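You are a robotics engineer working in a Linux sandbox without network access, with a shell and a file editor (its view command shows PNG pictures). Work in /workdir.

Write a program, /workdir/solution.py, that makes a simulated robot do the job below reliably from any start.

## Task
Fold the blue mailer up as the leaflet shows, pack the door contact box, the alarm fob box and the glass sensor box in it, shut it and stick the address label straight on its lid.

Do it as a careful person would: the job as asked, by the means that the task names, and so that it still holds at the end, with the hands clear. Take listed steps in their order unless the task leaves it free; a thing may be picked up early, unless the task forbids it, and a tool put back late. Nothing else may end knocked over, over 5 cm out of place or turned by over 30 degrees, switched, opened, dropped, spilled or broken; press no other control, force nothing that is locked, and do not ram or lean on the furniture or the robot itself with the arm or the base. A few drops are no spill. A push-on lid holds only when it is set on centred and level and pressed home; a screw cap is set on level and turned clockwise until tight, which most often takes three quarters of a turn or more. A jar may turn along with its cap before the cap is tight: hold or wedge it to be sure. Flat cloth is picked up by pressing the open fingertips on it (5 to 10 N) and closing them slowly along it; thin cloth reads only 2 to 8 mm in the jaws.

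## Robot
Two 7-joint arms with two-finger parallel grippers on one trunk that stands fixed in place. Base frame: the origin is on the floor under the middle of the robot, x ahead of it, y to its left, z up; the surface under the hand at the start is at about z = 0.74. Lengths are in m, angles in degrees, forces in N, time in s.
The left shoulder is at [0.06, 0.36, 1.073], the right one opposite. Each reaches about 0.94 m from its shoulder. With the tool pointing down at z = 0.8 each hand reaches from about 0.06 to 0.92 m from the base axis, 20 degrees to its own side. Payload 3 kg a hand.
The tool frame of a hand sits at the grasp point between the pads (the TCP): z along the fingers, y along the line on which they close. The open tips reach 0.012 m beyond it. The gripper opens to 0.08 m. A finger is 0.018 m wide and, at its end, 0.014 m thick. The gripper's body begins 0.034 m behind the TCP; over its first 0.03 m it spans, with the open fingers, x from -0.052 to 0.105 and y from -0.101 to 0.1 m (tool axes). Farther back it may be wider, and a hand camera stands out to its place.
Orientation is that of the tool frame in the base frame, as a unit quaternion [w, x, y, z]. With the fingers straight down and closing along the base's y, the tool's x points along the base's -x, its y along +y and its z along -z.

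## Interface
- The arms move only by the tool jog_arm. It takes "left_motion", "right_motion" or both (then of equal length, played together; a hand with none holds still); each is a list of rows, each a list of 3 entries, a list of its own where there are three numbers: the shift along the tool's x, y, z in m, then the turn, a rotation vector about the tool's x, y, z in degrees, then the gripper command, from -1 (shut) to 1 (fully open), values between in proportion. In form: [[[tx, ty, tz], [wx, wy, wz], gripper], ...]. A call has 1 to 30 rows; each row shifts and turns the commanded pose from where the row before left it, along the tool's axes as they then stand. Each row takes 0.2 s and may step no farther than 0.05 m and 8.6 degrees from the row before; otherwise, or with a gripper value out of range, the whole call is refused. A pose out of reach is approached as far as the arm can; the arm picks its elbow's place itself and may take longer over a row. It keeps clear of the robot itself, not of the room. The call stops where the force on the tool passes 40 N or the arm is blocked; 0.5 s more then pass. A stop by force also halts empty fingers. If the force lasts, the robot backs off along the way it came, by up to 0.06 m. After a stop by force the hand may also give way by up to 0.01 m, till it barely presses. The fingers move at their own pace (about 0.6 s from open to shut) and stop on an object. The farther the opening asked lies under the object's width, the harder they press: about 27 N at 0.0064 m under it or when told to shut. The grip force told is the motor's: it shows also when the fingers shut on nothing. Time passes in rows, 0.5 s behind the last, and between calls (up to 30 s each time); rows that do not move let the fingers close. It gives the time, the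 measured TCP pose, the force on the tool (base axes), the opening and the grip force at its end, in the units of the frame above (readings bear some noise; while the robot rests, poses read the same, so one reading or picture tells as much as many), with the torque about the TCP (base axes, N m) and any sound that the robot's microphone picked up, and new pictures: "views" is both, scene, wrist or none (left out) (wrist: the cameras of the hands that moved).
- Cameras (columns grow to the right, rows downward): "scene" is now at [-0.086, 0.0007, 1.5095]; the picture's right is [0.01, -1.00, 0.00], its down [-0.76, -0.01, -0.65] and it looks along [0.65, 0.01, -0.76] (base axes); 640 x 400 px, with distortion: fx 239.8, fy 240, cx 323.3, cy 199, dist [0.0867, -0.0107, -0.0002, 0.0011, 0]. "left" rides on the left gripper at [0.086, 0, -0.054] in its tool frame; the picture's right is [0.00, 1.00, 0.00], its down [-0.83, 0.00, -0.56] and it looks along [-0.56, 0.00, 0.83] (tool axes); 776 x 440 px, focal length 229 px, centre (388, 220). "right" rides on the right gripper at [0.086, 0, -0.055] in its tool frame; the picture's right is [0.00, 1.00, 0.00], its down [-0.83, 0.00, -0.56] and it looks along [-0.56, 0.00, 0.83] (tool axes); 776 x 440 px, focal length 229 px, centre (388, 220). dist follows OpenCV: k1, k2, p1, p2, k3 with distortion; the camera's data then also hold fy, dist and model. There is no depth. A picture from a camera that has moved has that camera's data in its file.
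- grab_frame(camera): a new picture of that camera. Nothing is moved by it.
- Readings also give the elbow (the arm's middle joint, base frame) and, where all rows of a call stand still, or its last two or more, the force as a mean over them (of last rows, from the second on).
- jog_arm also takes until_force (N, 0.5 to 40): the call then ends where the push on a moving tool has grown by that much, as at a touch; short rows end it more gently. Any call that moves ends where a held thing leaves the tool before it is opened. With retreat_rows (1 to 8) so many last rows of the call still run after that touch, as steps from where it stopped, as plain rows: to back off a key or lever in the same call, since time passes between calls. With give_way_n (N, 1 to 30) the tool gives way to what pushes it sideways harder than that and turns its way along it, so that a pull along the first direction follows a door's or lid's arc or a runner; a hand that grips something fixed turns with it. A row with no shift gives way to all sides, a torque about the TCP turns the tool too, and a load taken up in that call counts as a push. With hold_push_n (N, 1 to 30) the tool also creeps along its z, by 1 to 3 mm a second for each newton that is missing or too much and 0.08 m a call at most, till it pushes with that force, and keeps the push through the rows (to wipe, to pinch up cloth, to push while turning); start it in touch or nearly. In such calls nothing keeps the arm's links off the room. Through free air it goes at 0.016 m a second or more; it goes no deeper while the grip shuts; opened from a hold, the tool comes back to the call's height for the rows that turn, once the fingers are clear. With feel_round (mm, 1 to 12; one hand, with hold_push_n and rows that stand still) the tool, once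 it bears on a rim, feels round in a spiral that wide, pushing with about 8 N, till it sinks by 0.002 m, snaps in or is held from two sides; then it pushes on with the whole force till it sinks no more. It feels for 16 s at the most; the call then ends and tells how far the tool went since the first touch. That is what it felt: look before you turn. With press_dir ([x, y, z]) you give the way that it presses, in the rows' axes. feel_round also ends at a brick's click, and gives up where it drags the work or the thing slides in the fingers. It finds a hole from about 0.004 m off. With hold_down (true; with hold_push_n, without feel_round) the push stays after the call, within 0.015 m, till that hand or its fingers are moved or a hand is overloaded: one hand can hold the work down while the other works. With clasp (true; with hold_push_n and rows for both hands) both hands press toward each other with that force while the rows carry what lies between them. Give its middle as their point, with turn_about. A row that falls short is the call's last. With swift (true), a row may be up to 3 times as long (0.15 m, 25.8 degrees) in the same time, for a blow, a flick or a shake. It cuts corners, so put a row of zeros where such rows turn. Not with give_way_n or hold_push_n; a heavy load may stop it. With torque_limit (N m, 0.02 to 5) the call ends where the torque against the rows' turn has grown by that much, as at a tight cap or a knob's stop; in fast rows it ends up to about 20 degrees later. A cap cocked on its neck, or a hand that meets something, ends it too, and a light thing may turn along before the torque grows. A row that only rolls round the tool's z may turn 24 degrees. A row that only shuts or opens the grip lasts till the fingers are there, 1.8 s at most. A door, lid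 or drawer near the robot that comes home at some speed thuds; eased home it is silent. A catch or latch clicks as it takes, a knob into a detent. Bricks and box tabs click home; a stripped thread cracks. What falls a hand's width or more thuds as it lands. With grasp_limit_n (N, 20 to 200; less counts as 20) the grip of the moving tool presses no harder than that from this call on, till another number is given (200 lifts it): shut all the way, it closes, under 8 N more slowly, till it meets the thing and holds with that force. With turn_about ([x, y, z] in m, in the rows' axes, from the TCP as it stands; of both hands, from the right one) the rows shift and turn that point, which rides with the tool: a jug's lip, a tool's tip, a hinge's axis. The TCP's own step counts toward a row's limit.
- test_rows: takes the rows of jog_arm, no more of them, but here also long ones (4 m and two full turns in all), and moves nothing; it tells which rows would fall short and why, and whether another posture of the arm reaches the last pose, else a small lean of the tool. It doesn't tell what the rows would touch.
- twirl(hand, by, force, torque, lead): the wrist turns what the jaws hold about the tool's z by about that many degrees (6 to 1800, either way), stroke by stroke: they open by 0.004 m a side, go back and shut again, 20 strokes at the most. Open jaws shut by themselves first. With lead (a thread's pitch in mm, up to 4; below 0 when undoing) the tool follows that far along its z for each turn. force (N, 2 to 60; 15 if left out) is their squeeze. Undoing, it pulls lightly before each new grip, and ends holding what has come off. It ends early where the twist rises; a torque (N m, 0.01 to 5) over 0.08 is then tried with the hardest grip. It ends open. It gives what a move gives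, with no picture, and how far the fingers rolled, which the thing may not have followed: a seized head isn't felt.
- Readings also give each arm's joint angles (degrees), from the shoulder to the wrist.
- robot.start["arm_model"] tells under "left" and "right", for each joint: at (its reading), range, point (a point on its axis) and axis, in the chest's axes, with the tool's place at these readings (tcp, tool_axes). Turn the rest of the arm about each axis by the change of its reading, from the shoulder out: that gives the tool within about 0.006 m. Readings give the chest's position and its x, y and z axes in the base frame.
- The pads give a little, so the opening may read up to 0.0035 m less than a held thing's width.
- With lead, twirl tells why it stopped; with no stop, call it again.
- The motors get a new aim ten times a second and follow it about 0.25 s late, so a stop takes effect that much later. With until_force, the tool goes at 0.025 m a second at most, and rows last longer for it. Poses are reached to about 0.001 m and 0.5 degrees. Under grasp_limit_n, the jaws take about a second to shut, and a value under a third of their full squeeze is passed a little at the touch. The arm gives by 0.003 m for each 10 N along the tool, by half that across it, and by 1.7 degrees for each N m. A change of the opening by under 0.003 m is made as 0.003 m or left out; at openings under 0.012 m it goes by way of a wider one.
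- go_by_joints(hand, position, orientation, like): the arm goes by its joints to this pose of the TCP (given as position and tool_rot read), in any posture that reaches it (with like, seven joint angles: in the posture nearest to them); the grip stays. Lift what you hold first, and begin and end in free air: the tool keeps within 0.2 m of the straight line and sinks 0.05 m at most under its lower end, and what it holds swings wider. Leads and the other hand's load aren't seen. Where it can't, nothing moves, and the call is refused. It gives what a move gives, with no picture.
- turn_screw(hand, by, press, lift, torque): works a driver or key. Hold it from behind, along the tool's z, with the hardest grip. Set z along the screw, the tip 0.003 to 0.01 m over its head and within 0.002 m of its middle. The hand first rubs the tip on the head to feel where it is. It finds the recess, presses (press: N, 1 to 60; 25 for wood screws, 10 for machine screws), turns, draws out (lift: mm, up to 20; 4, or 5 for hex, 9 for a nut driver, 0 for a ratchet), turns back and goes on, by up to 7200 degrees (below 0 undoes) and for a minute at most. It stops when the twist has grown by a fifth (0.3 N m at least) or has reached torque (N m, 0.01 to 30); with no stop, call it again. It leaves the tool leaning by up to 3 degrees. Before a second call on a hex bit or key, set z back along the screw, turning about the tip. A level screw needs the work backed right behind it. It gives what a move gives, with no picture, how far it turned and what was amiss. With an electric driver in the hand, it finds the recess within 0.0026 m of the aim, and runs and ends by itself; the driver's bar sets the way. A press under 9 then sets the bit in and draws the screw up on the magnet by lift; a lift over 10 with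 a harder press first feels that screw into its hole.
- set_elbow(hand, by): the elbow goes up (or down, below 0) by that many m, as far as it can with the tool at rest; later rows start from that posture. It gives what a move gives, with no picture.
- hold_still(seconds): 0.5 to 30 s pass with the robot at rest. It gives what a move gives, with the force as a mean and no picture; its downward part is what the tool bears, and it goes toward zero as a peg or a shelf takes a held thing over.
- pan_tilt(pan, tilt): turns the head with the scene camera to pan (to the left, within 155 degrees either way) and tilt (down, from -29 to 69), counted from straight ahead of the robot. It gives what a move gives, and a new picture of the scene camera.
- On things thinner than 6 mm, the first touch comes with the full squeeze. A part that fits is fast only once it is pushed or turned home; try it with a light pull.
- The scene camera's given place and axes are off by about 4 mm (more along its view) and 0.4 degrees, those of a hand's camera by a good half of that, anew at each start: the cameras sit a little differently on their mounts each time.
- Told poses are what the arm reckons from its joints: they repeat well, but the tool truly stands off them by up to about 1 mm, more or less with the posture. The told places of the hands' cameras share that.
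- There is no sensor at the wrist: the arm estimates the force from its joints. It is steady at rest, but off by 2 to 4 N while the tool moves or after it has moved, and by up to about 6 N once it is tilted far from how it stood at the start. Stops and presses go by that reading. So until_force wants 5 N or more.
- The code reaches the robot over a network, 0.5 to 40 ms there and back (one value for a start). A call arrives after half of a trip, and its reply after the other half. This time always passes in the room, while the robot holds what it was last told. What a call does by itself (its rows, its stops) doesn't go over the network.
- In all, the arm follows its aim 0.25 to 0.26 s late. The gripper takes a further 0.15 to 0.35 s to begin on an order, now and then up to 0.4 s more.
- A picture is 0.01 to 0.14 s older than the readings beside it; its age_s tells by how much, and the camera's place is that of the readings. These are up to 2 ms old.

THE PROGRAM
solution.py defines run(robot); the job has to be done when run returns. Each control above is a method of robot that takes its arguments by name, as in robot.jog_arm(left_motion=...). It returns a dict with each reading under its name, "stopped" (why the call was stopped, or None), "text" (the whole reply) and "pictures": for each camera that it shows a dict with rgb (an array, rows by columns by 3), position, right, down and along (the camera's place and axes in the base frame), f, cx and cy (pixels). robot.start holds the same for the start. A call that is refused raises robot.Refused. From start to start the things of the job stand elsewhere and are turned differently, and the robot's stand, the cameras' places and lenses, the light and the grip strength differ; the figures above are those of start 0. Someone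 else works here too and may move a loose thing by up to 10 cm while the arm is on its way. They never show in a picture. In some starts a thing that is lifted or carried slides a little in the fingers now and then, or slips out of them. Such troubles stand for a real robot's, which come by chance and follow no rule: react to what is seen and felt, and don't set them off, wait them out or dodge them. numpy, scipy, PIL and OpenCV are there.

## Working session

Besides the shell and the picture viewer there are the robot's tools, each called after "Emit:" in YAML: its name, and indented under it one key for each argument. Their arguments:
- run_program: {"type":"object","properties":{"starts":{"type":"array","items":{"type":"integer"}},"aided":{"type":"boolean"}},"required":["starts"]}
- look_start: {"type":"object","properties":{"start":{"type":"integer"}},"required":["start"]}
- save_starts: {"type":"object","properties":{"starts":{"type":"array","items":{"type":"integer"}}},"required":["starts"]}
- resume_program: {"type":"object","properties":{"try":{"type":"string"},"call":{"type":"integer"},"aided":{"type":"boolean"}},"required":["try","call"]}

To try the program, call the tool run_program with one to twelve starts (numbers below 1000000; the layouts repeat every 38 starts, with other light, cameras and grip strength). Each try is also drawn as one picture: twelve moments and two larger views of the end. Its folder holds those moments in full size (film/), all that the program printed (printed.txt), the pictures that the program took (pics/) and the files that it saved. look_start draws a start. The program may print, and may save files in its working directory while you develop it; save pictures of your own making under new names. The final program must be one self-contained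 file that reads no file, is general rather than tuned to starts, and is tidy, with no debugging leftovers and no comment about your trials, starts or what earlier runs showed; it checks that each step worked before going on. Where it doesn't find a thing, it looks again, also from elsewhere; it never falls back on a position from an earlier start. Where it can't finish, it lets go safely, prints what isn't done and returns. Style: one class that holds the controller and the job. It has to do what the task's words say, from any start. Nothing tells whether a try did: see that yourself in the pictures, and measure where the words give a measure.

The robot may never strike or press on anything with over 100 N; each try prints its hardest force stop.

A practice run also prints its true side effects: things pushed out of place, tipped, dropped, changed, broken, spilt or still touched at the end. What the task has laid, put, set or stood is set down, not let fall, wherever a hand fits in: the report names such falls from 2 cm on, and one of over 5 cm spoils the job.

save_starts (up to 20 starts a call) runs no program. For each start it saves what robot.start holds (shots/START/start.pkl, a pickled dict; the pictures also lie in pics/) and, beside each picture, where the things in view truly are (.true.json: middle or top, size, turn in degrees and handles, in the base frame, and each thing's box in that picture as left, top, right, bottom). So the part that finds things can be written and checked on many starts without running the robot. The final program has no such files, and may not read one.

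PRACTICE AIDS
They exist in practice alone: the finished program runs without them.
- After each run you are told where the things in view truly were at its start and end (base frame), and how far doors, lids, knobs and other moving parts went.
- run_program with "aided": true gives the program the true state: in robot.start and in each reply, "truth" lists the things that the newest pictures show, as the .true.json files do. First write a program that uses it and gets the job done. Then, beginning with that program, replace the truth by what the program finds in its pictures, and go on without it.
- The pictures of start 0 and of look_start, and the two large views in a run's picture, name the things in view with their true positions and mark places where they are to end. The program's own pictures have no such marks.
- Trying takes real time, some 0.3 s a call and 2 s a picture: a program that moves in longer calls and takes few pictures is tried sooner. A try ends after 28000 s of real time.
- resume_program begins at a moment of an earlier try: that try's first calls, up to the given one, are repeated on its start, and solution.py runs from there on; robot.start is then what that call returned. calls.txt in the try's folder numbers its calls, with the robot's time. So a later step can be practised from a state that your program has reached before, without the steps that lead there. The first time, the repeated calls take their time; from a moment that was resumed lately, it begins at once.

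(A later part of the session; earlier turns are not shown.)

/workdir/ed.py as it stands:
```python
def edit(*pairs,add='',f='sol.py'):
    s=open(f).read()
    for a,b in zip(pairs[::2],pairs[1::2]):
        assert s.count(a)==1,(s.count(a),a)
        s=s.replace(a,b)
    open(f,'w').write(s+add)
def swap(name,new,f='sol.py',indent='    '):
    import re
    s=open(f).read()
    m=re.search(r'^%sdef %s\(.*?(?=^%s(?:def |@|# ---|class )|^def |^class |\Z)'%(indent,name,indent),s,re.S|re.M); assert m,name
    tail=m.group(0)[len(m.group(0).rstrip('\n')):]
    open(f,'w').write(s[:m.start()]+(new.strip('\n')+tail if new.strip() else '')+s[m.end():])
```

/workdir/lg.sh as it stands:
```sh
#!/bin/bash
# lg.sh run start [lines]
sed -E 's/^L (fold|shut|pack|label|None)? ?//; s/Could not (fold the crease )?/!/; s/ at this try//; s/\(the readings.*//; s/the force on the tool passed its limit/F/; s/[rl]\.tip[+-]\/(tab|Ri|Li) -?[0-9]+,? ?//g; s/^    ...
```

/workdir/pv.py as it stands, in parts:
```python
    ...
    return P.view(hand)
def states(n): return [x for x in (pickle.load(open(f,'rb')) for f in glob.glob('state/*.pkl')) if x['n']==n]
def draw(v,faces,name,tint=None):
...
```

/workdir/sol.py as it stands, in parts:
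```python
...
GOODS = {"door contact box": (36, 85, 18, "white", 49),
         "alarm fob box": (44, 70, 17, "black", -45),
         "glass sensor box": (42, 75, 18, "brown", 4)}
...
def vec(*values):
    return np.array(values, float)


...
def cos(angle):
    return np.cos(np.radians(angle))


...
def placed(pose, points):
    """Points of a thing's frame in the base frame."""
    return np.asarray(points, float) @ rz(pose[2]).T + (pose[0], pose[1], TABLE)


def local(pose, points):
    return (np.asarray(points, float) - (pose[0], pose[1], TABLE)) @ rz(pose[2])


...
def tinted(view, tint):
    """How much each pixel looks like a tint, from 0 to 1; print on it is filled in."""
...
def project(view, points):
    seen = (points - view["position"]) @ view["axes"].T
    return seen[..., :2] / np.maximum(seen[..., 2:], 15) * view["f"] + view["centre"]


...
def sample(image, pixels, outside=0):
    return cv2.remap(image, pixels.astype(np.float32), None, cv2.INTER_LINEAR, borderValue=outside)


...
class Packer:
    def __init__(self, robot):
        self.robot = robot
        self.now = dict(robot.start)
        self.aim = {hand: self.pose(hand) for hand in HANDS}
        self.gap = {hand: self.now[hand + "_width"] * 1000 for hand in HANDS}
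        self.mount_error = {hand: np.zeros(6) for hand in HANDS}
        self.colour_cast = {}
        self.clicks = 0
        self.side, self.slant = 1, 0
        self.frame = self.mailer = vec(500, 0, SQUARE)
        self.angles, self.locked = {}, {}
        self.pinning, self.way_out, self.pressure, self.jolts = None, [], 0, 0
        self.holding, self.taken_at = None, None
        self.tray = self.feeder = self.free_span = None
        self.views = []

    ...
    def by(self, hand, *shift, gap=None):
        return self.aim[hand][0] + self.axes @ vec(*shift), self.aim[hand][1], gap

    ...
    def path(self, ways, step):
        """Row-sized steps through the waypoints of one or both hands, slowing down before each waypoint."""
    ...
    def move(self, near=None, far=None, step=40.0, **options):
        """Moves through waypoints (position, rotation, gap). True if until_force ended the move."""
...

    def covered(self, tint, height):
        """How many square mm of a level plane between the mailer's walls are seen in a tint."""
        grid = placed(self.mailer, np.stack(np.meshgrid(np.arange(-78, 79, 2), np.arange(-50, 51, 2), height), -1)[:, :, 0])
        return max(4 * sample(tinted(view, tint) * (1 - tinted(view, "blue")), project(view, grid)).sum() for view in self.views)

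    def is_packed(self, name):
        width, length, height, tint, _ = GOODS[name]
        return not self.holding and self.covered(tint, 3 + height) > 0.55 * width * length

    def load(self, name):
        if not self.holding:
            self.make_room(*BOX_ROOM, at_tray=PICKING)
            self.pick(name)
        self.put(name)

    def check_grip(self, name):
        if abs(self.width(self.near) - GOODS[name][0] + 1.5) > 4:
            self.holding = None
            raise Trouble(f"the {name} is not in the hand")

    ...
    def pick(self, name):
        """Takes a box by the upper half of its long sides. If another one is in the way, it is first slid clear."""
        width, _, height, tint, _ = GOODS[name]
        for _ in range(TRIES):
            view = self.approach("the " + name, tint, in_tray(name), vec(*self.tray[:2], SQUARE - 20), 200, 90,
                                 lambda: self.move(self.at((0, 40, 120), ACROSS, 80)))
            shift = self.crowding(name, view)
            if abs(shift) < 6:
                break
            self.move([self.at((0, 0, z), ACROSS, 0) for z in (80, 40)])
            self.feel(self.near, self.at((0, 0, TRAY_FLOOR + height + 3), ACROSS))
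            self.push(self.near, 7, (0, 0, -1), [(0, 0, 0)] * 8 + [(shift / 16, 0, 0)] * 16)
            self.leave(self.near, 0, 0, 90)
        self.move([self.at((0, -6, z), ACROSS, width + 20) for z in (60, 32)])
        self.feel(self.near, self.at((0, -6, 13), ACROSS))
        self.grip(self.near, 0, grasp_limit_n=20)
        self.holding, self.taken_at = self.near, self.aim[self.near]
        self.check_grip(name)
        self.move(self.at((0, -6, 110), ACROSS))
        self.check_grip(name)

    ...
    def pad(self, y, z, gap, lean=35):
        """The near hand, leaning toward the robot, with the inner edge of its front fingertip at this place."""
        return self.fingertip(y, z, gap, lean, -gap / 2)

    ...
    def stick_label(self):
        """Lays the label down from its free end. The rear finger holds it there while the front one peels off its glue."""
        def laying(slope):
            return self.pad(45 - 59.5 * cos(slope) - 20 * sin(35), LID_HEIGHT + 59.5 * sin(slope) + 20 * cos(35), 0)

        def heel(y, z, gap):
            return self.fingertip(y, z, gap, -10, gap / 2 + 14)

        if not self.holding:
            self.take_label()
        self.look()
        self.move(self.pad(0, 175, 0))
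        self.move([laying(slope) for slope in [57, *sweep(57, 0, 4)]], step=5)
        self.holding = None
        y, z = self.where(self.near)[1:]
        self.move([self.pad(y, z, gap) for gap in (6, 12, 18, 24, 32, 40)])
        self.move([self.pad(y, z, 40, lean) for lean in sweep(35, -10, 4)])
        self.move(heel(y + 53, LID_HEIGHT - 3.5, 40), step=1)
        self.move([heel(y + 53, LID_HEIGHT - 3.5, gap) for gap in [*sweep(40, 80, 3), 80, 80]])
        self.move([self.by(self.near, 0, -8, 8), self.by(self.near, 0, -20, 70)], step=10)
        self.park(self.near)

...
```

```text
truly, parts that move: blue mailer right back ear turns from 90 (shut) to 0 (open) degrees: 0 at the start, -24.3 to 152 on the way, 89.5 at the end; blue mailer right lid wing turns from 90 (shut) to 0 (open) degrees: 0 at the start, 0 to 159.2 on the way, 89.2 at the end; blue mailer right inner wall turns from 90 (shut) to 0 (open) degrees: 0 at the start, 0 to 136.9 on the way, 100 at the end; blue mailer right wall top turns from 90 (shut) to 0 (open) degrees: 0 at the start, -0.2 to 91.4 on the way, 79.3 at the end; blue mailer right outer wall turns from 90 (shut) to 0 (open) degrees: -0 at the start, -3.3 to 90.5 on the way, 89.7 at the end; blue mailer back wall turns from 90 (shut) to 0 (open) degrees: -0 at the start, -0 to 91.1 on the way, 90.8 at the end; blue mailer left inner wall turns from 90 (shut) to 0 (open) degrees: 0 at the start, 0 to 125.9 on the way, 96.3 at the end; blue mailer lid turns from 90 (shut) to 0 (open) degrees: -0 at the start, -67.4 to 91.5 on the way, 91.5 at the end

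start 1116: the program ran to its end; ended at 1160 s after 463 calls; force stops 0; side effects: none; picture: runs/082_start1116/film.png
truly, at the start (base frame, m): blue mailer middle [0.558, -0.049, 0.741], turned -60.0 degrees; door contact box middle [0.498, 0.456, 0.753], turned -162.0 degrees; blue mailer inside top [0.561, -0.047, 0.743], turned -60.0 degrees; alarm fob box middle [0.527, 0.383, 0.752], turned -159.0 degrees; glass sensor box middle [0.555, 0.311, 0.753], turned -156.0 degrees; address label middle [0.593, -0.39, 0.815], turned -85.0 degrees; blue mailer right front ear middle [0.536, -0.196, 0.741], turned to -0.0 degrees (shut 90.0, open 0.0); blue mailer front wall middle [0.476, -0.096, 0.741], turned to 0.0 degrees (shut 90.0, open 0.0); blue mailer right outer wall middle [0.623, -0.16, 0.741], turned to -0.0 degrees (shut 90.0, open 0.0); blue mailer right wall top middle [0.643, -0.193, 0.741], turned to 0.0 degrees (shut 90.0, open 0.0); blue mailer right inner wall middle [0.662, -0.226, 0.741], turned to 0.0 degrees (shut 90.0, open 0.0); yellow pick tray middle [0.527, 0.383, 0.746], turned -159.0 degrees; blue mailer right back ear middle [0.697, -0.102, 0.741], turned to 0.0 degrees (shut 90.0, open 0.0); blue mailer back wall middle [0.639, -0.001, 0.741], turned to -0.0 degrees (shut 90.0, open 0.0); blue mailer left inner wall middle [0.453, 0.129, 0.741], turned to 0.0 degrees (shut 90.0, open 0.0); blue mailer left front ear middle [0.418, 0.005, 0.741], turned to -0.0 degrees (shut 90.0, open 0.0)
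truly, at the end (base frame, m): address label middle [0.48, 0.042, 0.813], turned -91.0 degrees; blue mailer left wall top middle [0.465, 0.134, 0.813], turned to 88.1 degrees (shut 90.0, open 0.0); blue mailer right wall top middle [0.464, -0.046, 0.813], turned to 79.3 degrees (shut 90.0, open 0.0); blue mailer left lid wing middle [0.467, 0.126, 0.784], turned to 89.2 degrees (shut 90.0, open 0.0); blue mailer right lid wing middle [0.466, -0.039, 0.784], turned to 89.2 degrees (shut 90.0, open 0.0); blue mailer left outer wall middle [0.465, 0.137, 0.777], turned to 89.6 degrees (shut 90.0, open 0.0); blue mailer right outer wall middle [0.464, -0.05, 0.777], turned to 89.7 degrees (shut 90.0, open 0.0); blue mailer right inner wall middle [0.464, -0.043, 0.779], turned to 100.0 degrees (shut 90.0, open 0.0); blue mailer left inner wall middle [0.465, 0.13, 0.778], turned to 91.3 degrees (shut 90.0, open 0.0); blue mailer lid middle [0.465, 0.044, 0.81], turned to 91.5 degrees (shut 90.0, open 0.0); blue mailer back wall middle [0.523, 0.043, 0.777], turned to 90.8 degrees (shut 90.0, open 0.0); blue mailer front wall middle [0.405, 0.044, 0.777], turned to 89.4 degrees (shut 90.0, open 0.0); yellow pick tray middle [0.527, 0.383, 0.746], turned -159.0 degrees; label feeder middle [0.631, -0.387, 0.777], turned -85.0 degrees
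truly, parts that move: blue mailer right front ear turns from 90 (shut) to 0 (open) degrees: -0 at the start, -27.9 to 151.7 on the way, 89.5 at the end; blue mailer front wall turns from 90 (shut) to 0 (open) degrees: 0 at the start, 0 to 147.3 on the way, 89.4 at the end; blue mailer right outer wall turns from 90 (shut) to 0 (open) degrees: -0 at the start, -3.8 to 90.4 on the way, 89.7 at the end; blue mailer right wall top turns from 90 (shut) to 0 (open) degrees: 0 at the start, -0.2 to 92 on the way, 79.3 at the end; blue mailer right inner wall turns from 90 (shut) to 0 (open) degrees: 0 at the start, 0 to 132 on the way, 100 at the end; blue mailer right back ear turns from 90 (shut) to 0 (open) degrees: 0 at the start, -21.1 to 152 on the way, 89.5 at the end; blue mailer back wall turns from 90 (shut) to 0 (open) degrees: -0 at the start, -0 to 91.1 on the way, 90.8 at the end; blue mailer left inner wall turns from 90 (shut) to 0 (open) degrees: 0 at the start, 0 to 125.1 on the way, 91.3 at the end

start 1059: the program ran to its end; ended at 1078 s after 431 calls; force stops 0; side effects: none; picture: runs/082_start1059/film.png
truly, at the start (base frame, m): blue mailer middle [0.545, 0.042, 0.741], turned -57.0 degrees; door contact box middle [0.686, 0.409, 0.753], turned 75.0 degrees; blue mailer inside top [0.548, 0.044, 0.743], turned -57.0 degrees; alarm fob box middle [0.61, 0.425, 0.752], turned 78.0 degrees; glass sensor box middle [0.534, 0.441, 0.753], turned 81.0 degrees; address label middle [0.618, -0.263, 0.815], turned -104.0 degrees; blue mailer right front ear middle [0.53, -0.107, 0.741], turned to -0.0 degrees (shut 90.0, open 0.0); blue mailer right outer wall middle [0.615, -0.067, 0.741], turned to -0.0 degrees (shut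 90.0, open 0.0); blue mailer right wall top middle [0.636, -0.099, 0.741], turned to 0.0 degrees (shut 90.0, open 0.0); blue mailer front wall middle [0.465, -0.01, 0.741], turned to 0.0 degrees (shut 90.0, open 0.0); blue mailer right inner wall middle [0.657, -0.131, 0.741], turned to 0.0 degrees (shut 90.0, open 0.0); label feeder middle [0.655, -0.272, 0.777], turned -104.0 degrees; blue mailer right back ear middle [0.686, -0.006, 0.741], turned to 0.0 degrees (shut 90.0, open 0.0); blue mailer back wall middle [0.624, 0.093, 0.741], turned to -0.0 degrees (shut 90.0, open 0.0); yellow pick tray middle [0.61, 0.425, 0.746], turned 78.0 degrees; blue mailer left front ear middle [0.403, 0.089, 0.741], turned to -0.0 degrees (shut 90.0, open 0.0)
truly, at the end (base frame, m): address label middle [0.475, 0.095, 0.812], turned -93.0 degrees; blue mailer right wall top middle [0.461, 0.009, 0.813], turned to 79.4 degrees (shut 90.0, open 0.0); blue mailer left wall top middle [0.468, 0.189, 0.812], turned to 93.7 degrees (shut 90.0, open 0.0); blue mailer left lid wing middle [0.469, 0.181, 0.784], turned to 89.2 degrees (shut 90.0, open 0.0); blue mailer right lid wing middle [0.463, 0.016, 0.784], turned to 89.2 degrees (shut 90.0, open 0.0); blue mailer left outer wall middle [0.468, 0.192, 0.777], turned to 89.6 degrees (shut 90.0, open 0.0); blue mailer right outer wall middle [0.461, 0.005, 0.777], turned to 89.7 degrees (shut 90.0, open 0.0); blue mailer right inner wall middle [0.461, 0.013, 0.779], turned to 99.9 degrees (shut 90.0, open 0.0); blue mailer left inner wall middle [0.468, 0.185, 0.777], turned to 85.7 degrees (shut 90.0, open 0.0); blue mailer lid middle [0.465, 0.099, 0.81], turned to 91.5 degrees (shut 90.0, open 0.0); blue mailer back wall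 middle [0.523, 0.097, 0.777], turned to 90.8 degrees (shut 90.0, open 0.0); blue mailer front wall middle [0.405, 0.101, 0.777], turned to 89.4 degrees (shut 90.0, open 0.0); yellow pick tray middle [0.61, 0.425, 0.746], turned 78.0 degrees; label feeder middle [0.655, -0.272, 0.777], turned -104.0 degrees
truly, parts that move: blue mailer right front ear turns from 90 (shut) to 0 (open) degrees: -0 at the start, -28 to 153.1 on the way, 89.5 at the end; blue mailer right outer wall turns from 90 (shut) to 0 (open) degrees: -0 at the start, -2.4 to 90.5 on the way, 89.7 at the end; blue mailer right wall top turns from 90 (shut) to 0 (open) degrees: 0 at the start, -0.2 to 91.8 on the way, 79.4 at the end; blue mailer front wall turns from 90 (shut) to 0 (open) degrees: 0 at the start, 0 to 147.3 on the way, 89.4 at the end; blue mailer right inner wall turns from 90 (shut) to 0 (open) degrees: 0 at the start, 0 to 129.4 on the way, 99.9 at the end; blue mailer right back ear turns from 90 (shut) to 0 (open) degrees: 0 at the start, -27.8 to 152.1 on the way, 89.5 at the end; blue mailer back wall turns from 90 (shut) to 0 (open) degrees: -0 at the start, -0 to 91.1 on the way, 90.8 at the end; blue mailer left front ear turns from 90 (shut) to 0 (open) degrees: -0 at the start, -28 to 165.4 on the way, 89.5 at the end

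start 1043: the program ran to its end; ended at 1087 s after 434 calls; force stops 0; side effects: none; picture: runs/082_start1043/film.png
truly, at the start (base frame, m): blue mailer middle [0.597, -0.14, 0.741], turned -111.0 degrees; door contact box middle [0.644, 0.242, 0.753], turned 43.0 degrees; blue mailer inside top [0.601, -0.141, 0.743], turned -111.0 degrees; alarm fob box middle [0.587, 0.296, 0.752], turned 46.0 degrees; glass sensor box middle [0.531, 0.35, 0.753], turned 49.0 degrees; address label middle [0.647, -0.49, 0.815], turned -83.0 degrees; yellow pick tray middle [0.587, 0.296, 0.746], turned 46.0 degrees; blue mailer right outer wall middle [0.551, -0.26, 0.741], turned to -0.0 degrees (shut 90.0, open 0.0); blue mailer right front ear middle [0.468, -0.215, 0.741], turned to -0.0 degrees (shut 90.0, open 0.0); blue mailer right wall top middle [0.537, -0.297, 0.741], turned to 0.0 degrees (shut 90.0, open 0.0); blue mailer front wall middle [0.509, -0.106, 0.741], turned to 0.0 degrees (shut 90.0, open 0.0); blue mailer right inner wall middle [0.523, -0.332, 0.741], turned to 0.0 degrees (shut 90.0, open 0.0); blue mailer right back ear middle [0.642, -0.282, 0.741], turned to 0.0 degrees (shut 90.0, open 0.0); blue mailer left inner wall middle [0.672, 0.052, 0.741], turned to 0.0 degrees (shut 90.0, open 0.0); blue mailer back wall middle [0.686, -0.174, 0.741], turned to -0.0 degrees (shut 90.0, open 0.0); blue mailer left wall top middle [0.658, 0.017, 0.741], turned to 0.0 degrees (shut 90.0, open 0.0)
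truly, at the end (base frame, m): address label middle [0.459, -0.015, 0.813], turned -92.0 degrees; blue mailer left wall top middle [0.459, 0.074, 0.813], turned to 87.5 degrees (shut 90.0, open 0.0); blue mailer right wall top middle [0.458, -0.106, 0.813], turned to 79.1 degrees (shut 90.0, open 0.0); blue mailer left lid wing middle [0.46, 0.066, 0.784], turned to 89.2 degrees (shut 90.0, open 0.0); blue mailer right lid wing middle [0.46, -0.099, 0.784], turned to 89.2 degrees (shut 90.0, open 0.0); blue mailer left outer wall middle [0.459, 0.077, 0.777], turned to 89.6 degrees (shut 90.0, open 0.0); blue mailer left inner wall middle [0.459, 0.07, 0.778], turned to 91.9 degrees (shut 90.0, open 0.0); blue mailer right outer wall middle [0.458, -0.11, 0.777], turned to 89.7 degrees (shut 90.0, open 0.0); blue mailer right inner wall middle [0.458, -0.103, 0.779], turned to 100.2 degrees (shut 90.0, open 0.0); blue mailer lid middle [0.459, -0.016, 0.81], turned to 91.5 degrees (shut 90.0, open 0.0); blue mailer back wall middle [0.517, -0.016, 0.777], turned to 90.8 degrees (shut 90.0, open 0.0); blue mailer front wall middle [0.399, -0.016, 0.777], turned to 89.4 degrees (shut 90.0, open 0.0); yellow pick tray middle [0.587, 0.296, 0.746], turned 46.0 degrees
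truly, parts that move: blue mailer right outer wall turns from 90 (shut) to 0 (open) degrees: -0 at the start, -1.4 to 90.4 on the way, 89.7 at the end; blue mailer right front ear turns from 90 (shut) to 0 (open) degrees: -0 at the start, -27 to 152 on the way, 89.5 at the end; blue mailer right wall top turns from 90 (shut) to 0 (open) degrees: 0 at the start, -0.2 to 92.1 on the way, 79.1 at the end; blue mailer front wall turns from 90 (shut) to 0 (open) degrees: 0 at the start, 0 to 146.4 on the way, 89.4 at the end; blue mailer right inner wall turns from 90 (shut) to 0 (open) degrees: 0 at the start, 0 to 131.4 on the way, 100.2 at the end; blue mailer right back ear turns from 90 (shut) to 0 (open) degrees: 0 at the start, -23.9 to 152.7 on the way, 89.5 at the end; blue mailer left inner wall turns from 90 (shut) to 0 (open) degrees: 0 at the start, 0 to 127 on the way, 91.9 at the end; blue mailer back wall turns from 90 (shut) to 0 (open) degrees: -0 at the start, -0 to 91.1 on the way, 90.8 at the end

start 1114: the program ran to its end; ended at 1104 s after 457 calls; force stops 0; side effects: none; picture: runs/082_start1114/film.png
truly, at the start (base frame, m): blue mailer middle [0.468, -0.073, 0.741], turned -90.0 degrees; door contact box middle [0.514, 0.309, 0.753], turned 4.0 degrees; blue mailer inside top [0.472, -0.073, 0.743], turned -90.0 degrees; alarm fob box middle [0.505, 0.387, 0.752], turned 7.0 degrees; glass sensor box middle [0.496, 0.464, 0.753], turned 10.0 degrees; address label middle [0.395, -0.405, 0.815], turned -70.0 degrees; yellow pick tray middle [0.505, 0.387, 0.746], turned 7.0 degrees; blue mailer front wall middle [0.374, -0.073, 0.741], turned to 0.0 degrees (shut 90.0, open 0.0); blue mailer left front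 ear middle [0.375, 0.043, 0.741], turned to -0.0 degrees (shut 90.0, open 0.0); blue mailer left outer wall middle [0.468, 0.056, 0.741], turned to -0.0 degrees (shut 90.0, open 0.0); blue mailer right front ear middle [0.375, -0.19, 0.741], turned to -0.0 degrees (shut 90.0, open 0.0); blue mailer right outer wall middle [0.468, -0.202, 0.741], turned to -0.0 degrees (shut 90.0, open 0.0); blue mailer back wall middle [0.563, -0.074, 0.741], turned to -0.0 degrees (shut 90.0, open 0.0); blue mailer left wall top middle [0.469, 0.094, 0.741], turned to 0.0 degrees (shut 90.0, open 0.0); blue mailer left inner wall middle [0.469, 0.133, 0.741], turned to 0.0 degrees (shut 90.0, open 0.0); blue mailer left back ear middle [0.562, 0.043, 0.741], turned to 0.0 degrees (shut 90.0, open 0.0)
truly, at the end (base frame, m): address label middle [0.461, 0.082, 0.812], turned -92.0 degrees; blue mailer left wall top middle [0.463, 0.172, 0.812], turned to 92.7 degrees (shut 90.0, open 0.0); blue mailer right wall top middle [0.462, -0.009, 0.813], turned to 79.6 degrees (shut 90.0, open 0.0); blue mailer left lid wing middle [0.465, 0.164, 0.784], turned to 89.2 degrees (shut 90.0, open 0.0); blue mailer right lid wing middle [0.463, -0.001, 0.784], turned to 89.2 degrees (shut 90.0, open 0.0); blue mailer left outer wall middle [0.463, 0.175, 0.777], turned to 89.6 degrees (shut 90.0, open 0.0); blue mailer right outer wall middle [0.462, -0.012, 0.777], turned to 89.7 degrees (shut 90.0, open 0.0); blue mailer right inner wall middle [0.462, -0.005, 0.779], turned to 99.7 degrees (shut 90.0, open 0.0); blue mailer left inner wall middle [0.463, 0.168, 0.777], turned to 86.7 degrees (shut 90.0, open 0.0); blue mailer lid middle [0.463, 0.081, 0.81], turned to 91.5 degrees (shut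 90.0, open 0.0); blue mailer back wall middle [0.521, 0.081, 0.777], turned to 90.8 degrees (shut 90.0, open 0.0); blue mailer front wall middle [0.403, 0.082, 0.777], turned to 89.4 degrees (shut 90.0, open 0.0); yellow pick tray middle [0.505, 0.387, 0.746], turned 7.0 degrees; label feeder middle [0.43, -0.391, 0.777], turned -70.0 degrees
truly, parts that move: blue mailer front wall turns from 90 (shut) to 0 (open) degrees: 0 at the start, 0 to 146.3 on the way, 89.4 at the end; blue mailer left front ear turns from 90 (shut) to 0 (open) degrees: -0 at the start, -26.6 to 163.5 on the way, 89.5 at the end; blue mailer left outer wall turns from 90 (shut) to 0 (open) degrees: -0 at the start, -1.1 to 90.5 on the way, 89.6 at the end; blue mailer right front ear turns from 90 (shut) to 0 (open) degrees: -0 at the start, -26.6 to 151.3 on the way, 89.5 at the end; blue mailer right outer wall turns from 90 (shut) to 0 (open) degrees: -0 at the start, -2.4 to 90.4 on the way, 89.7 at the end; blue mailer back wall turns from 90 (shut) to 0 (open) degrees: -0 at the start, -0 to 91.1 on the way, 90.8 at the end; blue mailer left wall top turns from 90 (shut) to 0 (open) degrees: 0 at the start, 0 to 94 on the way, 92.7 at the end; blue mailer left inner wall turns from 90 (shut) to 0 (open) degrees: 0 at the start, 0 to 125.3 on the way, 86.7 at the end

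start 1124: the program ran to its end; ended at 1143 s after 484 calls; force stops 1, the hardest at 40 N; side effects: post label is still touched; post label does not stay where it was left; picture: runs/082_start1124/film.png
truly, at the start (base frame, m): blue mailer middle [0.437, -0.011, 0.741], turned -77.0 degrees; door contact box middle [0.52, 0.393, 0.753], turned 82.0 degrees; blue mailer inside top [0.441, -0.01, 0.743], turned -77.0 degrees; alarm fob box middle [0.443, 0.4, 0.752], turned 85.0 degrees; glass sensor box middle [0.365, 0.407, 0.753], turned 88.0 degrees; address label middle [0.416, -0.355, 0.815], turned -107.0 degrees; yellow pick tray middle [0.443, 0.4, 0.746], turned 85.0 degrees; blue mailer back wall middle [0.529, 0.011, 0.741], turned to -0.0 degrees (shut 90.0, open 0.0); blue mailer right outer wall middle [0.467, -0.136, 0.741], turned to -0.0 degrees (shut 90.0, open 0.0); blue mailer right back ear middle [0.555, -0.102, 0.741], turned to 0.0 degrees (shut 90.0, open 0.0); blue mailer right wall top middle [0.476, -0.174, 0.741], turned to 0.0 degrees (shut 90.0, open 0.0); blue mailer front wall middle [0.346, -0.033, 0.741], turned to 0.0 degrees (shut 90.0, open 0.0); blue mailer right front ear middle [0.374, -0.146, 0.741], turned to -0.0 degrees (shut 90.0, open 0.0); blue mailer lid middle [0.62, 0.033, 0.741], turned to -0.0 degrees (shut 90.0, open 0.0); blue mailer right lid wing middle [0.645, -0.073, 0.741], turned to 0.0 degrees (shut 90.0, open 0.0); blue mailer right inner wall middle [0.485, -0.211, 0.741], turned to 0.0 degrees (shut 90.0, open 0.0)
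truly, at the end (base frame, m): address label middle [0.413, -0.02, 1.007], turned -93.0 degrees; blue mailer left wall top middle [0.465, 0.199, 0.812], turned to 91.2 degrees (shut 90.0, open 0.0); blue mailer right wall top middle [0.456, 0.019, 0.813], turned to 78.9 degrees (shut 90.0, open 0.0); blue mailer left lid wing middle [0.466, 0.191, 0.784], turned to 89.2 degrees (shut 90.0, open 0.0); blue mailer right lid wing middle [0.458, 0.026, 0.784], turned to 89.2 degrees (shut 90.0, open 0.0); blue mailer left outer wall middle [0.465, 0.202, 0.777], turned to 89.6 degrees (shut 90.0, open 0.0); blue mailer right outer wall middle [0.456, 0.015, 0.777], turned to 89.7 degrees (shut 90.0, open 0.0); blue mailer right inner wall middle [0.456, 0.023, 0.779], turned to 100.4 degrees (shut 90.0, open 0.0); blue mailer left inner wall middle [0.465, 0.195, 0.777], turned to 88.2 degrees (shut 90.0, open 0.0); blue mailer lid middle [0.461, 0.109, 0.81], turned to 91.1 degrees (shut 90.0, open 0.0); blue mailer back wall middle [0.519, 0.106, 0.777], turned to 90.9 degrees (shut 90.0, open 0.0); blue mailer front wall middle [0.401, 0.112, 0.777], turned to 89.4 degrees (shut 90.0, open 0.0); yellow pick tray middle [0.443, 0.4, 0.746], turned 85.0 degrees; label feeder middle [0.452, -0.366, 0.777], turned -107.0 degrees; orange t-shirt middle [0.761, 0.469, 0.785], its own corners (two of the hem, then the upper outer ends) [[0.805, 0.568, 0.742], [0.785, 0.535, 0.741], [0.721, 0.565, 0.77], [0.736, 0.566, 0.744]], the middle of its top edge [0.739, 0.41, 0.818], 12% lying open
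truly, parts that move: blue mailer back wall turns from 90 (shut) to 0 (open) degrees: -0 at the start, -0 to 91 on the way, 90.9 at the end; blue mailer right outer wall turns from 90 (shut) to 0 (open) degrees: -0 at the start, -4.2 to 90.4 on the way, 89.7 at the end; blue mailer right back ear turns from 90 (shut) to 0 (open) degrees: 0 at the start, -30.2 to 153.7 on the way, 89.5 at the end; blue mailer right wall top turns from 90 (shut) to 0 (open) degrees: 0 at the start, -0.2 to 91.3 on the way, 78.9 at the end; blue mailer front wall turns from 90 (shut) to 0 (open) degrees: 0 at the start, 0 to 147 on the way, 89.4 at the end; blue mailer right front ear turns from 90 (shut) to 0 (open) degrees: -0 at the start, -27.9 to 151.7 on the way, 89.5 at the end; blue mailer lid turns from 90 (shut) to 0 (open) degrees: -0 at the start, -67.8 to 91.2 on the way, 91.1 at the end; blue mailer right lid wing turns from 90 (shut) to 0 (open) degrees: 0 at the start, 0 to 158.4 on the way, 89.2 at the end

start 1113: the program ran to its end; ended at 1117 s after 455 calls; force stops 1, the hardest at 40 N; side effects: none; picture: runs/082_start1113/film.png
truly, at the start (base frame, m): blue mailer middle [0.558, -0.083, 0.741], turned -122.0 degrees; door contact box middle [0.723, 0.266, 0.753], turned 3.0 degrees; blue mailer inside top [0.561, -0.085, 0.743], turned -122.0 degrees; alarm fob box middle [0.714, 0.343, 0.752], turned 7.0 degrees; glass sensor box middle [0.705, 0.421, 0.753], turned 10.0 degrees; address label middle [0.581, -0.433, 0.815], turned -87.0 degrees; blue mailer back wall middle [0.638, -0.133, 0.741], turned to -0.0 degrees (shut 90.0, open 0.0); blue mailer right back ear middle [0.575, -0.231, 0.741], turned to 0.0 degrees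 (shut 90.0, open 0.0); blue mailer right outer wall middle [0.49, -0.192, 0.741], turned to -0.0 degrees (shut 90.0, open 0.0); blue mailer right wall top middle [0.469, -0.225, 0.741], turned to -0.0 degrees (shut 90.0, open 0.0); blue mailer right lid wing middle [0.659, -0.274, 0.741], turned to 0.0 degrees (shut 90.0, open 0.0); blue mailer lid middle [0.717, -0.182, 0.741], turned to -0.0 degrees (shut 90.0, open 0.0); yellow pick tray middle [0.714, 0.343, 0.746], turned 7.0 degrees; blue mailer right inner wall middle [0.449, -0.257, 0.741], turned to 0.0 degrees (shut 90.0, open 0.0); blue mailer front wall middle [0.478, -0.033, 0.741], turned to 0.0 degrees (shut 90.0, open 0.0); blue mailer right front ear middle [0.417, -0.132, 0.741], turned to -0.0 degrees (shut 90.0, open 0.0)
truly, at the end (base frame, m): address label middle [0.518, 0.071, 0.812], turned -93.0 degrees; blue mailer left wall top middle [0.52, 0.162, 0.812], turned to 93.3 degrees (shut 90.0, open 0.0); blue mailer right wall top middle [0.517, -0.018, 0.813], turned to 88.3 degrees (shut 90.0, open 0.0); blue mailer left lid wing middle [0.522, 0.154, 0.784], turned to 89.2 degrees (shut 90.0, open 0.0); blue mailer right lid wing middle [0.518, -0.01, 0.784], turned to 89.3 degrees (shut 90.0, open 0.0); blue mailer left outer wall middle [0.52, 0.165, 0.777], turned to 89.6 degrees (shut 90.0, open 0.0); blue mailer right outer wall middle [0.517, -0.022, 0.777], turned to 89.6 degrees (shut 90.0, open 0.0); blue mailer left inner wall middle [0.52, 0.158, 0.777], turned to 86.1 degrees (shut 90.0, open 0.0); blue mailer right inner wall middle [0.517, -0.014, 0.778], turned to 91.1 degrees (shut 90.0, open 0.0); blue mailer lid middle [0.519, 0.072, 0.81], turned to 91.5 degrees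 (shut 90.0, open 0.0); blue mailer back wall middle [0.577, 0.071, 0.777], turned to 90.8 degrees (shut 90.0, open 0.0); blue mailer front wall middle [0.459, 0.073, 0.777], turned to 89.4 degrees (shut 90.0, open 0.0); yellow pick tray middle [0.716, 0.334, 0.746], turned 7.0 degrees
truly, parts that move: blue mailer back wall turns from 90 (shut) to 0 (open) degrees: -0 at the start, -0 to 91.1 on the way, 90.8 at the end; blue mailer right back ear turns from 90 (shut) to 0 (open) degrees: 0 at the start, -15.8 to 151.4 on the way, 89.5 at the end; blue mailer right outer wall turns from 90 (shut) to 0 (open) degrees: -0 at the start, -4.7 to 90.4 on the way, 89.6 at the end; blue mailer right wall top turns from 90 (shut) to 0 (open) degrees: -0 at the start, -0.2 to 92 on the way, 88.3 at the end; blue mailer right lid wing turns from 90 (shut) to 0 (open) degrees: 0 at the start, 0 to 159.1 on the way, 89.3 at the end; blue mailer lid turns from 90 (shut) to 0 (open) degrees: -0 at the start, -67.3 to 91.5 on the way, 91.5 at the end; blue mailer right inner wall turns from 90 (shut) to 0 (open) degrees: 0 at the start, 0 to 132 on the way, 91.1 at the end; blue mailer front wall turns from 90 (shut) to 0 (open) degrees: 0 at the start, 0 to 147.4 on the way, 89.4 at the end
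```

```bash
cd /workdir; cat > sm.sh <<'EOF'
#!/bin/bash
for d in runs/$1_*; do s=${d##*start}; echo "$s L$((s%38)) $(grep -o 'addr\[.*' $d/log.txt | tail -1) $(tail -1 $d/log.txt) $(grep -c 'passed its limit' $d/log.txt)F"; ./lg.sh $1 $s 3000 | grep '^!\|TROUBLE' | cut -c1-110; done
EOF
chmod +x sm.sh; ./sm.sh 082
```

```text
1043 L17 addr[-1 1 73]-2/2 end 434 1086 0F
1046 L20 addr[298 96 75]-17/0 end 183 489 3F
!outer-: the finger has missed the edge of the card
!outer-: stopped in row 22 (left hand): F at 46 N 
!outer-: stopped in row 20 (left hand): F at 40 N 
!outer-: stopped in row 22 (left hand): F at 46 N 
TROUBLE could not fold the crease outer- [107, 7, 838, 760, 749]
1059 L33 addr[4 10 72]-1/2 end 431 1077 0F
1110 L8 addr[-0 2 72]+0/2 end 465 1156 0F
1113 L11 addr[1 -1 72]-2/2 end 455 1116 0F
1114 L12 addr[-1 -1 72]-2/2 end 457 1103 0F
!pack the glass sensor box: a finger has met something
1116 L14 addr[2 15 73]-1/2 end 463 1160 0F
1123 L21 addr[2 -3 72]+0/2 end 466 1131 1F
!pack the glass sensor box: the glass sensor box is not in the hand
!pack the glass sensor box: stopped in row 4 (left hand): F at 40 N 
1124 L22 addr[131 -40 267]+0/90 end 484 1143 0F
!pack the glass sensor box: a finger has met something
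!pack the glass sensor box: the glass sensor box is not in the hand
!stick the label on: a pose is out of reach
!stick the label on: the label is not in sight
!stick the label on: the label is not in sight
!stick the label on: the label is not in sight
TROUBLE could not stick the label on [107, 7, 1220, 749]
1126 L24 addr[2 0 73]-1/2 end 489 1180 0F
1128 L26 addr[1 -3 72]-1/2 end 446 1118 0F
!stick the label on: a pose is out of reach
1133 L31 addr[2 -2 72]-1/2 end 464 1122 0F
!pack the glass sensor box: a finger has met something
```

```bash
cd /workdir; for s in 1116 1043; do ./lg.sh 082 $s 3000 | grep 'stick_label:\|take_label:' | tail -11 | sed -E 's/ M\[[^]]*\]//; s/ l\[.*//' | cut -c1-110; echo; done; for s in 1124 1128; do grep -B2 -A3 'stick the label on at this try: a pose' runs/082_start$s/log.txt | cut -c1-200; done; ./lg.sh 082 1128 3000 | grep -v '^[a-z_]*:[0-9]' | grep -A8 '^A door' | cut -c1-120
```

```text
take_label:1258 c425 [] A[2 7 88]0 r[0 -11.4 102.1] f[-1 1 0] w36
take_label:1259 c426 [] A[2 8 88]1 r[0.7 -25.8 92.2] f[-1 2 0] w0
take_label:1261 c427 [] A[1 29 139]59 r[-0 9.7 169.3] f[-1 1 0] w0
take_label:1262 c428 [] A[-69 29 140]59 r[-70 10 169.7] f[-1 0 0] w0
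stick_label:1279 c431 [] A[2 18 145]60 r[0 0.4 175] f[-1 1 -1] w0
stick_label:1280 c432 [] A[1 7 84]4 r[-0.7 -25.9 89.1] f[-1 2 4] w0
stick_label:1283 c433 [] A[1 12 85]14 r[-0.8 -10 100.1] f[-1 0 0] w40
stick_label:1284 c434 [] A[1 17 86]15 r[-0.7 -7.7 85.4] f[-1 -1 0] w40
stick_label:1285 c435 [] A[1 18 80]2 r[-0.5 -6.3 78.3] f[2 -3 11] w39
stick_label:1286 c436 [] A[1 18 73]2 r[-1.6 -24.3 81.3] f[-3 3 9] w80
stick_label:1287 c437 [] A[1 14 73]2 r[-0.6 -45.9 146.8] f[-2 0 0] w80

take_label:1258 c396 [] A[-0 7 88]0 r[0.4 -11.5 102.2] f[0 1 -1] w37
take_label:1259 c397 [] A[-0 7 87]0 r[-0.4 -25.8 92] f[0 3 -1] w0
take_label:1261 c398 [] A[0 28 140]59 r[0.1 9.8 170.2] f[1 2 -2] w0
take_label:1262 c399 [] A[-70 28 140]59 r[-70.1 10.6 169.9] f[2 2 -2] w0
stick_label:1279 c402 [] A[-1 20 145]60 r[-1 1.4 175.5] f[0 2 -1] w0
stick_label:1280 c403 [] A[-1 9 84]2 r[-0.9 -24.4 88.5] f[2 1 5] w0
stick_label:1283 c404 [] A[-1 10 84]2 r[-1 -6.8 99.8] f[2 2 -1] w40
stick_label:1284 c405 [] A[-1 13 85]2 r[-1.2 -4.8 84.9] f[-1 0 -2] w40
stick_label:1285 c406 [] A[-1 14 86]2 r[-0.3 -4 78.6] f[1 2 8] w40
stick_label:1286 c407 [] A[-2 5 73]2 r[-1.2 -22.1 81.5] f[-2 6 8] w80
stick_label:1287 c408 [] A[-3 1 73]2 r[-0.9 -43.8 147.8] f[-1 1 -1] w80

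   >> 445 [('stick_label', 1284)] right hand out of reach, approached as far as the arm can: row 6 (row 6: the arm would meet the other arm; sho
stick_label:1284 c445 [] M[0.7 0.4 -0.8] A[3 3 88]54 r[0.7 -15.6 101.2] f[1 3 0] w40 l[-147.5 0.2 298.9] f[0 -2 0] w78
Could not stick the label on at this try: a pose is out of reach
at c445 [] M[0.7 0.4 -0.8] r[0.7 -15.6 101.2] f[1 3 0] w40
   ~ HANDS -7 fin-/wrist l[26,-20,-20,144,22,55,-98] r[-93,-42,146,101,-4,58,-23]
back_off:616 c446 [] M[0.7 0.4 -0.8] r[0.6 -15.6 101.2] f[1 3 0] w52
   >> 418 [('stick_label', 1284)] right hand out of reach, approached as far as the arm can: row 1 (row 1: the arm would meet the other arm; sho
stick_label:1284 c418 [] M[0.8 -2.6 -1.5] A[1 5 85]4 r[0.2 -12.8 101.2] f[0 -1 -2] w40 l[-147.1 2.7 299.6] f[1 0 3] w78
Could not stick the label on at this try: a pose is out of reach
at c418 [] M[0.8 -2.6 -1.5] r[0.2 -12.8 101.2] f[0 -1 -2] w40
   ~  l[35,-21,-20,146,22,50,-89] r[82,41,-22,105,139,-28,-167]
back_off:616 c419 [] M[0.8 -2.6 -1.5] r[0.1 -12.9 101.1] f[0 -1 -2] w52
A door c297 [549 332 -202] e[-0.8 1.4 0.2]
put c303 0.96 e[0.4 1.5 -0.8] Lt80/93 Li100/86
c310 0.94 e[0.8 1 0.1] Lt80/93 Li100/86
A glass c314 [402 382 -196] e[-0.8 0.4 -0.5]
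put c320 0.87 e[0.4 2.1 -0.3] Lt80/93 Li100/86
c328 0.94 e[0.3 1.2 0.1] Lt80/93 Li100/86
c346 0.93 e[0.1 0.4 0] L-21/-22 Rw96/88 Lt80/93 Li100/86
c364 0.90 e[1.1 0.1 -0.2] L-21/-23 Lt80/93 Li100/86 Lw96/88
c380 0.90 e[0.3 0.2 -0] L-27/-30 T58/55 Lt80/93 Li100/86 Lw98/88
```

```bash
cd /workdir && cat > t40.py <<'EOF'
import sys,glob,os,pickle,re
from sol import *
np.set_printoptions(suppress=True,precision=2,linewidth=200)
F=sorted(glob.glob('state/*.pkl'),key=os.path.getmtime)[-700:]
rows=[];ims=[]
for f in F:
    s=pickle.load(open(f,'rb'))
    if len(s.get('locked',{}))<10 or s['side']!=-1 or not s['views'] or not s['T'] or s['angles'].get('wing+',0)>40: continue
    b=Packer.__new__(Packer); b.__dict__.update(s)
    for w in b.views: w['colour']=w['colour'].astype(np.float32)
    T=s['T']; ins=[int(np.abs(local(b.mailer,vec(*T[n]['centre'])*1000))[:2].max()<90) for n in GOODS]
    c=[b.covered(GOODS[n][3],3+GOODS[n][2])/GOODS[n][0]/GOODS[n][1] for n in GOODS]
    rows.append((s['id'],s['n'],ins,np.round(c,2)))
    if ins==[1,0,0] and c[1]>.4 or (ins==[1,1,0] and len(ims)<2): ims.append(b)
for i in range(3):
    print(list(GOODS)[i],'out',np.sort([r[3][i] for r in rows if not r[2][i]])[-8:],'in',np.sort([r[3][i] for r in rows if r[2][i]])[:8])
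out=[]
for b in ims[:5]:
    row=[]
    for v in b.views:
        g=placed(b.mailer,np.stack(np.meshgrid(np.arange(-90,90,.6),np.arange(60,-60,-.6),20),-1)[:,:,0])
        p=project(v,g); c=sample(v['colour'],p); m=sample(tinted(v,'black')*(1-tinted(v,'blue')),p)
        row+= [np.clip(c*220,0,255),np.repeat(m[...,None]*255,3,2)]
        print(b.id,v['hand'],np.median(c[m>.5],0) if (m>.5).any() else '')
    out.append(np.hstack(row))
cv2.imwrite('v.png',np.vstack(out)[...,::-1])
EOF
python3 t40.py
```

```text
door contact box out [0. 0. 0. 0. 0. 0. 0. 0.] in [0.66 0.67 0.67 0.67 0.68 0.68 0.69 0.69]
alarm fob box out [0.31 0.33 0.34 0.37 0.38 0.38 0.56 1.54] in [1.06 1.07 1.09 1.1  1.11 1.12 1.12 1.13]
glass sensor box out [0.13 0.13 0.13 0.13 0.13 0.13 0.14 0.14] in [0.97 1.01 1.02 1.04 1.07 1.07 1.08 1.08]
142740 left [0.23 0.23 0.25]
142740 right [0.33 0.28 0.27]
142120 left [0.26 0.25 0.28]
142120 right [0.35 0.33 0.37]
140980 left 
140980 right [0.51 0.53 0.59][ WARN:0@11.273] global loadsave.cpp:1063 imwrite_ Unsupported depth image for selected encoder is fallbacked to CV_8U.
```

View /workdir/v.png

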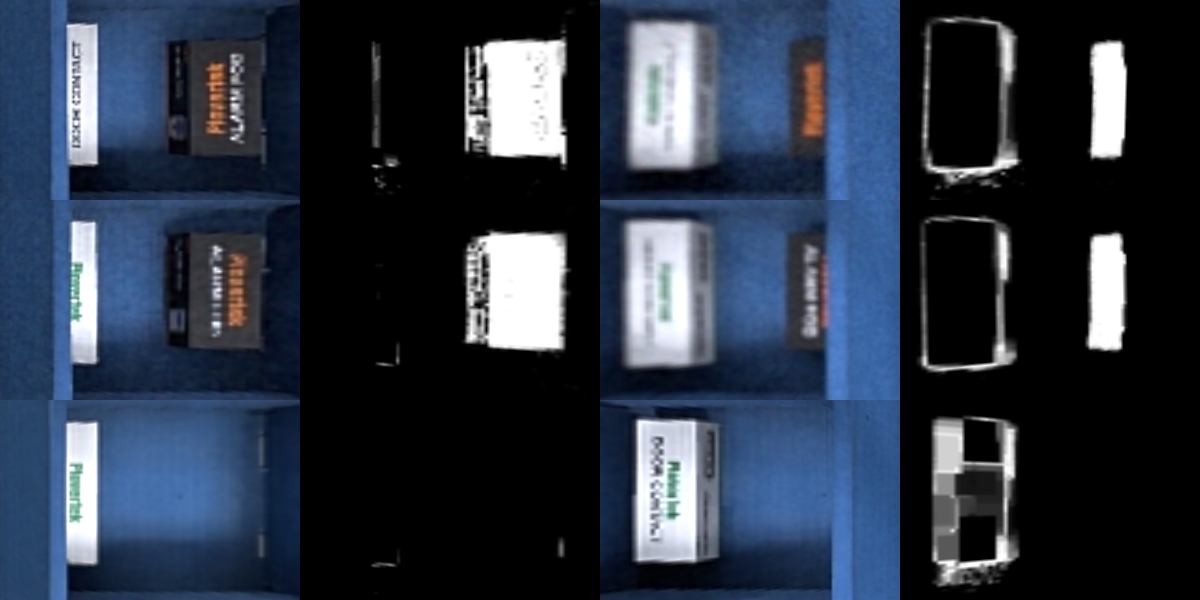

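```bash
cd /workdir && python3 - <<'EOF'
from ed import *
swap('covered','''
    def covered(self, tint, height):
        """How many square mm of a level plane between the mailer's walls are seen in a tint, print on white aside."""
        def like(view):
            return tinted(view, tint) * np.prod([1 - tinted(view, other) for other in ("blue", "white") if other != tint], 0)

        grid = placed(self.mailer, np.stack(np.meshgrid(np.arange(-78, 79, 2), np.arange(-50, 51, 2), height), -1)[:, :, 0])
        return max(4 * sample(like(view), project(view, grid)).sum() for view in self.views)
''')
edit('''        return not self.holding and self.covered(tint, 3 + height) > 0.55 * width * length''',
'''        return name in self.picked and not self.holding and self.covered(tint, 3 + height) > 0.45 * width * length''',
'''        self.holding, self.taken_at = None, None
''','''        self.holding, self.taken_at, self.picked = None, None, set()
''',
'''        self.holding, self.taken_at = self.near, self.aim[self.near]
        self.check_grip(name)
''','''        self.holding, self.taken_at = self.near, self.aim[self.near]
        self.picked.add(name)
        self.check_grip(name)
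''',
'self.pad(45 - 59.5 * cos(slope)','self.pad(40 - 59.5 * cos(slope)',
'''        self.move(self.pad(0, 175, 0))
''','''        self.move(far=self.by(self.far, -160, 0, 0))
        self.move(self.pad(0, 175, 0))
''')
EOF
python3 t40.py 2>&1 | head -3; ./lg.sh 082 1046 3000 | grep -v '^park\|^pin\|^unpin' | tail -32 | head -22 | sed -E 's/ r\[.*//' | cut -c1-150; for s in 1114 1123 1124 1133; do ./lg.sh 082 $s 3000 | grep -B4 -A2 '^!pack' | grep -v '^park' | sed -E 's/ r\[.*//; s/ M\[[^]]*\]//' | cut -c1-120; echo; done
```

```text
[ WARN:0@6.480] global loadsave.cpp:1063 imwrite_ Unsupported depth image for selected encoder is fallbacked to CV_8U.
door contact box out [0. 0. 0. 0. 0. 0. 0. 0.] in [0.66 0.67 0.67 0.67 0.68 0.68 0.69 0.69]
alarm fob box out [0.27 0.28 0.29 0.3  0.3  0.31 0.32 1.15] in [0.96 0.99 1.02 1.02 1.04 1.04 1.06 1.07]
peel:847 c128 [] M[0.1 1.3 -0.3] l[260.3 0.4 12.3] f[2 -1 2] w0
peel:848 c129 [] M[0.1 1.3 -0.3] l[246.2 0.5 12.4] f[1 -1 1] w0
!outer-: the finger has missed the edge of the card
at c129 [] M[0.1 1.3 -0.3] l[246.2 0.5 12.4] f[1 -1 1] w0
   ~ l[12,21,-1,151,3,8,8]
back_off:616 c130 [] M[0.1 1.3 -0.3] l[246.2 0.1 12.6] f[1 -1 0] w12
back_off:617 c131 [] M[0.1 1.3 -0.3] l[246 -0.1 82.8] f[0 0 -1] w12
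c137 0.92 e[-0.8 1.2 -0.2] F86/85 B80/80 Lo-4/0 Lt14/-0 Li98/-0 Lf90/91 Lb90/87
roll_side:993 c144 [] M[0.1 0.3 -0.2] l[268.6 2.9 19.9] f[0 2 0] w6
!outer-: stopped in row 22 (left hand): F at 46 N 
at c144 [] M[0.1 0.3 -0.2] l[268.6 2.9 19.9] f[0 2 0] w6
   ~ l[27,22,-22,144,72,34,-62]
back_off:616 c145 [] M[0.1 0.3 -0.2] l[269.5 3.8 21.7] f[-1 0 12] w17
back_off:617 c146 [] M[0.1 0.3 -0.2] l[298.8 1.2 80.9] f[0 -1 -2] w18
c153 0.92 e[-1.2 0.2 -0.2] F85/85 B80/80 Lo-4/0 Lt18/-0 Li102/-0 Lf90/91 Lb89/87
roll_side:993 c160 [] M[-0.2 0.6 -0] l[268 -2 18.9] f[0 0 -1] w0
!outer-: stopped in row 20 (left hand): F at 40 N 
at c160 [] M[-0.2 0.6 -0] l[268 -2 18.9] f[0 0 -1] w0
   ~ l[12,20,-8,145,69,31,-60]
back_off:616 c161 [] M[-0.2 0.6 -0] l[267.6 -1.1 21] f[1 2 4] w11
back_off:617 c162 [] M[-0.2 0.6 -0] l[299.1 -1.8 81.5] f[1 0 -2] w12
c168 0.91 e[-1.1 1 0.1] F85/85 B79/79 Lo-4/0 Lt15/-0 Li98/-0 Lf90/91 Lb90/87
A glass c306 [496 465 -80] e[1.1 0 -0.3]
pick:1094 c307 [] l[0.4 -6.8 29.9] f[0 1 1] w62
pick:1095 c308 [] l[-0.4 -6.8 21.9] f[1 2 -1] w62
pick:1095 c309 [] l[-0.4 -6.4 21.8] f[0 2 1] w62
!pack the glass sensor box: a finger has met something
at c309 [] l[-0.4 -6.4 21.8] f[0 2 1] w62
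   ~  l[-18,21,4,146,-4,13,-1]

pick:1095 c309 [] l[-0.1 -5.5 11.9] f[-1 1 1] w62
pick:1096 c310 [] l[-0.3 -5.5 11.9] f[-1 1 1] w41
pick:1099 c311 [] l[0.4 -5.5 100.4] f[-2 1 -2] w36
pick:1099 c312 [] l[-0.3 -5.7 109.6] f[-2 2 -2] w10
!pack the glass sensor box: the glass sensor box is not in the hand
at c312 [] l[-0.3 -5.7 109.6] f[-2 2 -2] w10
   ~  l[0,-12,-6,171,-4,21,-42]
--
approach:1036 c321 [] l[-0.8 40.7 118.6] f[-1 2 -1] w79
A glass c322 [379 384 -129] e[-1.1 0.1 -0.1]
pick:1094 c323 [] l[-0.8 -4.8 31.1] f[-1 2 -1] w63
pick:1095 c324 [] l[-1.1 -4.7 12.4] f[-2 0 -1] w63
!pack the glass sensor box: stopped in row 4 (left hand): F at 40 N 
at c324 [] l[-1.1 -4.7 12.4] f[-2 0 -1] w63
   ~  l[-5,15,0,168,-2,-2,-43]

A glass c315 [366 407 -182] e[-1.3 0.1 0]
pick:1094 c316 [] l[-1.9 -6.2 32.4] f[1 0 1] w62
pick:1095 c317 [] l[-1.4 -5.6 22.7] f[0 1 1] w62
pick:1095 c318 [] l[-1 -5.6 22.6] f[-1 0 -1] w62
!pack the glass sensor box: a finger has met something
at c318 [] l[-1 -5.6 22.6] f[-1 0 -1] w62
   ~  l[-4,12,0,168,21,0,-117]
--
pick:1095 c329 [] l[0.9 -5.8 12.7] f[0 0 2] w62
pick:1096 c330 [] l[0.9 -5.9 12.7] f[0 0 2] w41
pick:1099 c331 [] l[0.1 -6.6 93.7] f[1 -1 -1] w27
pick:1099 c332 [] l[-0.1 -5.9 109.8] f[1 1 -2] w0
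!pack the glass sensor box: the glass sensor box is not in the hand
at c332 [] l[-0.1 -5.9 109.8] f[1 1 -2] w0
   ~  l[12,-5,-20,163,-4,22,-95]

A glass c320 [389 383 -65] e[0.2 0.6 0.1]
pick:1094 c321 [] l[0.9 -7.1 32.4] f[1 -1 0] w63
pick:1095 c322 [] l[0.8 -7.3 22.2] f[1 -2 4] w63
pick:1095 c323 [] l[0.6 -7.3 21.9] f[0 -1 3] w63
!pack the glass sensor box: a finger has met something
at c323 [] l[0.6 -7.3 21.9] f[0 -1 3] w63
   ~  l[-40,16,22,162,-58,6,64]
```

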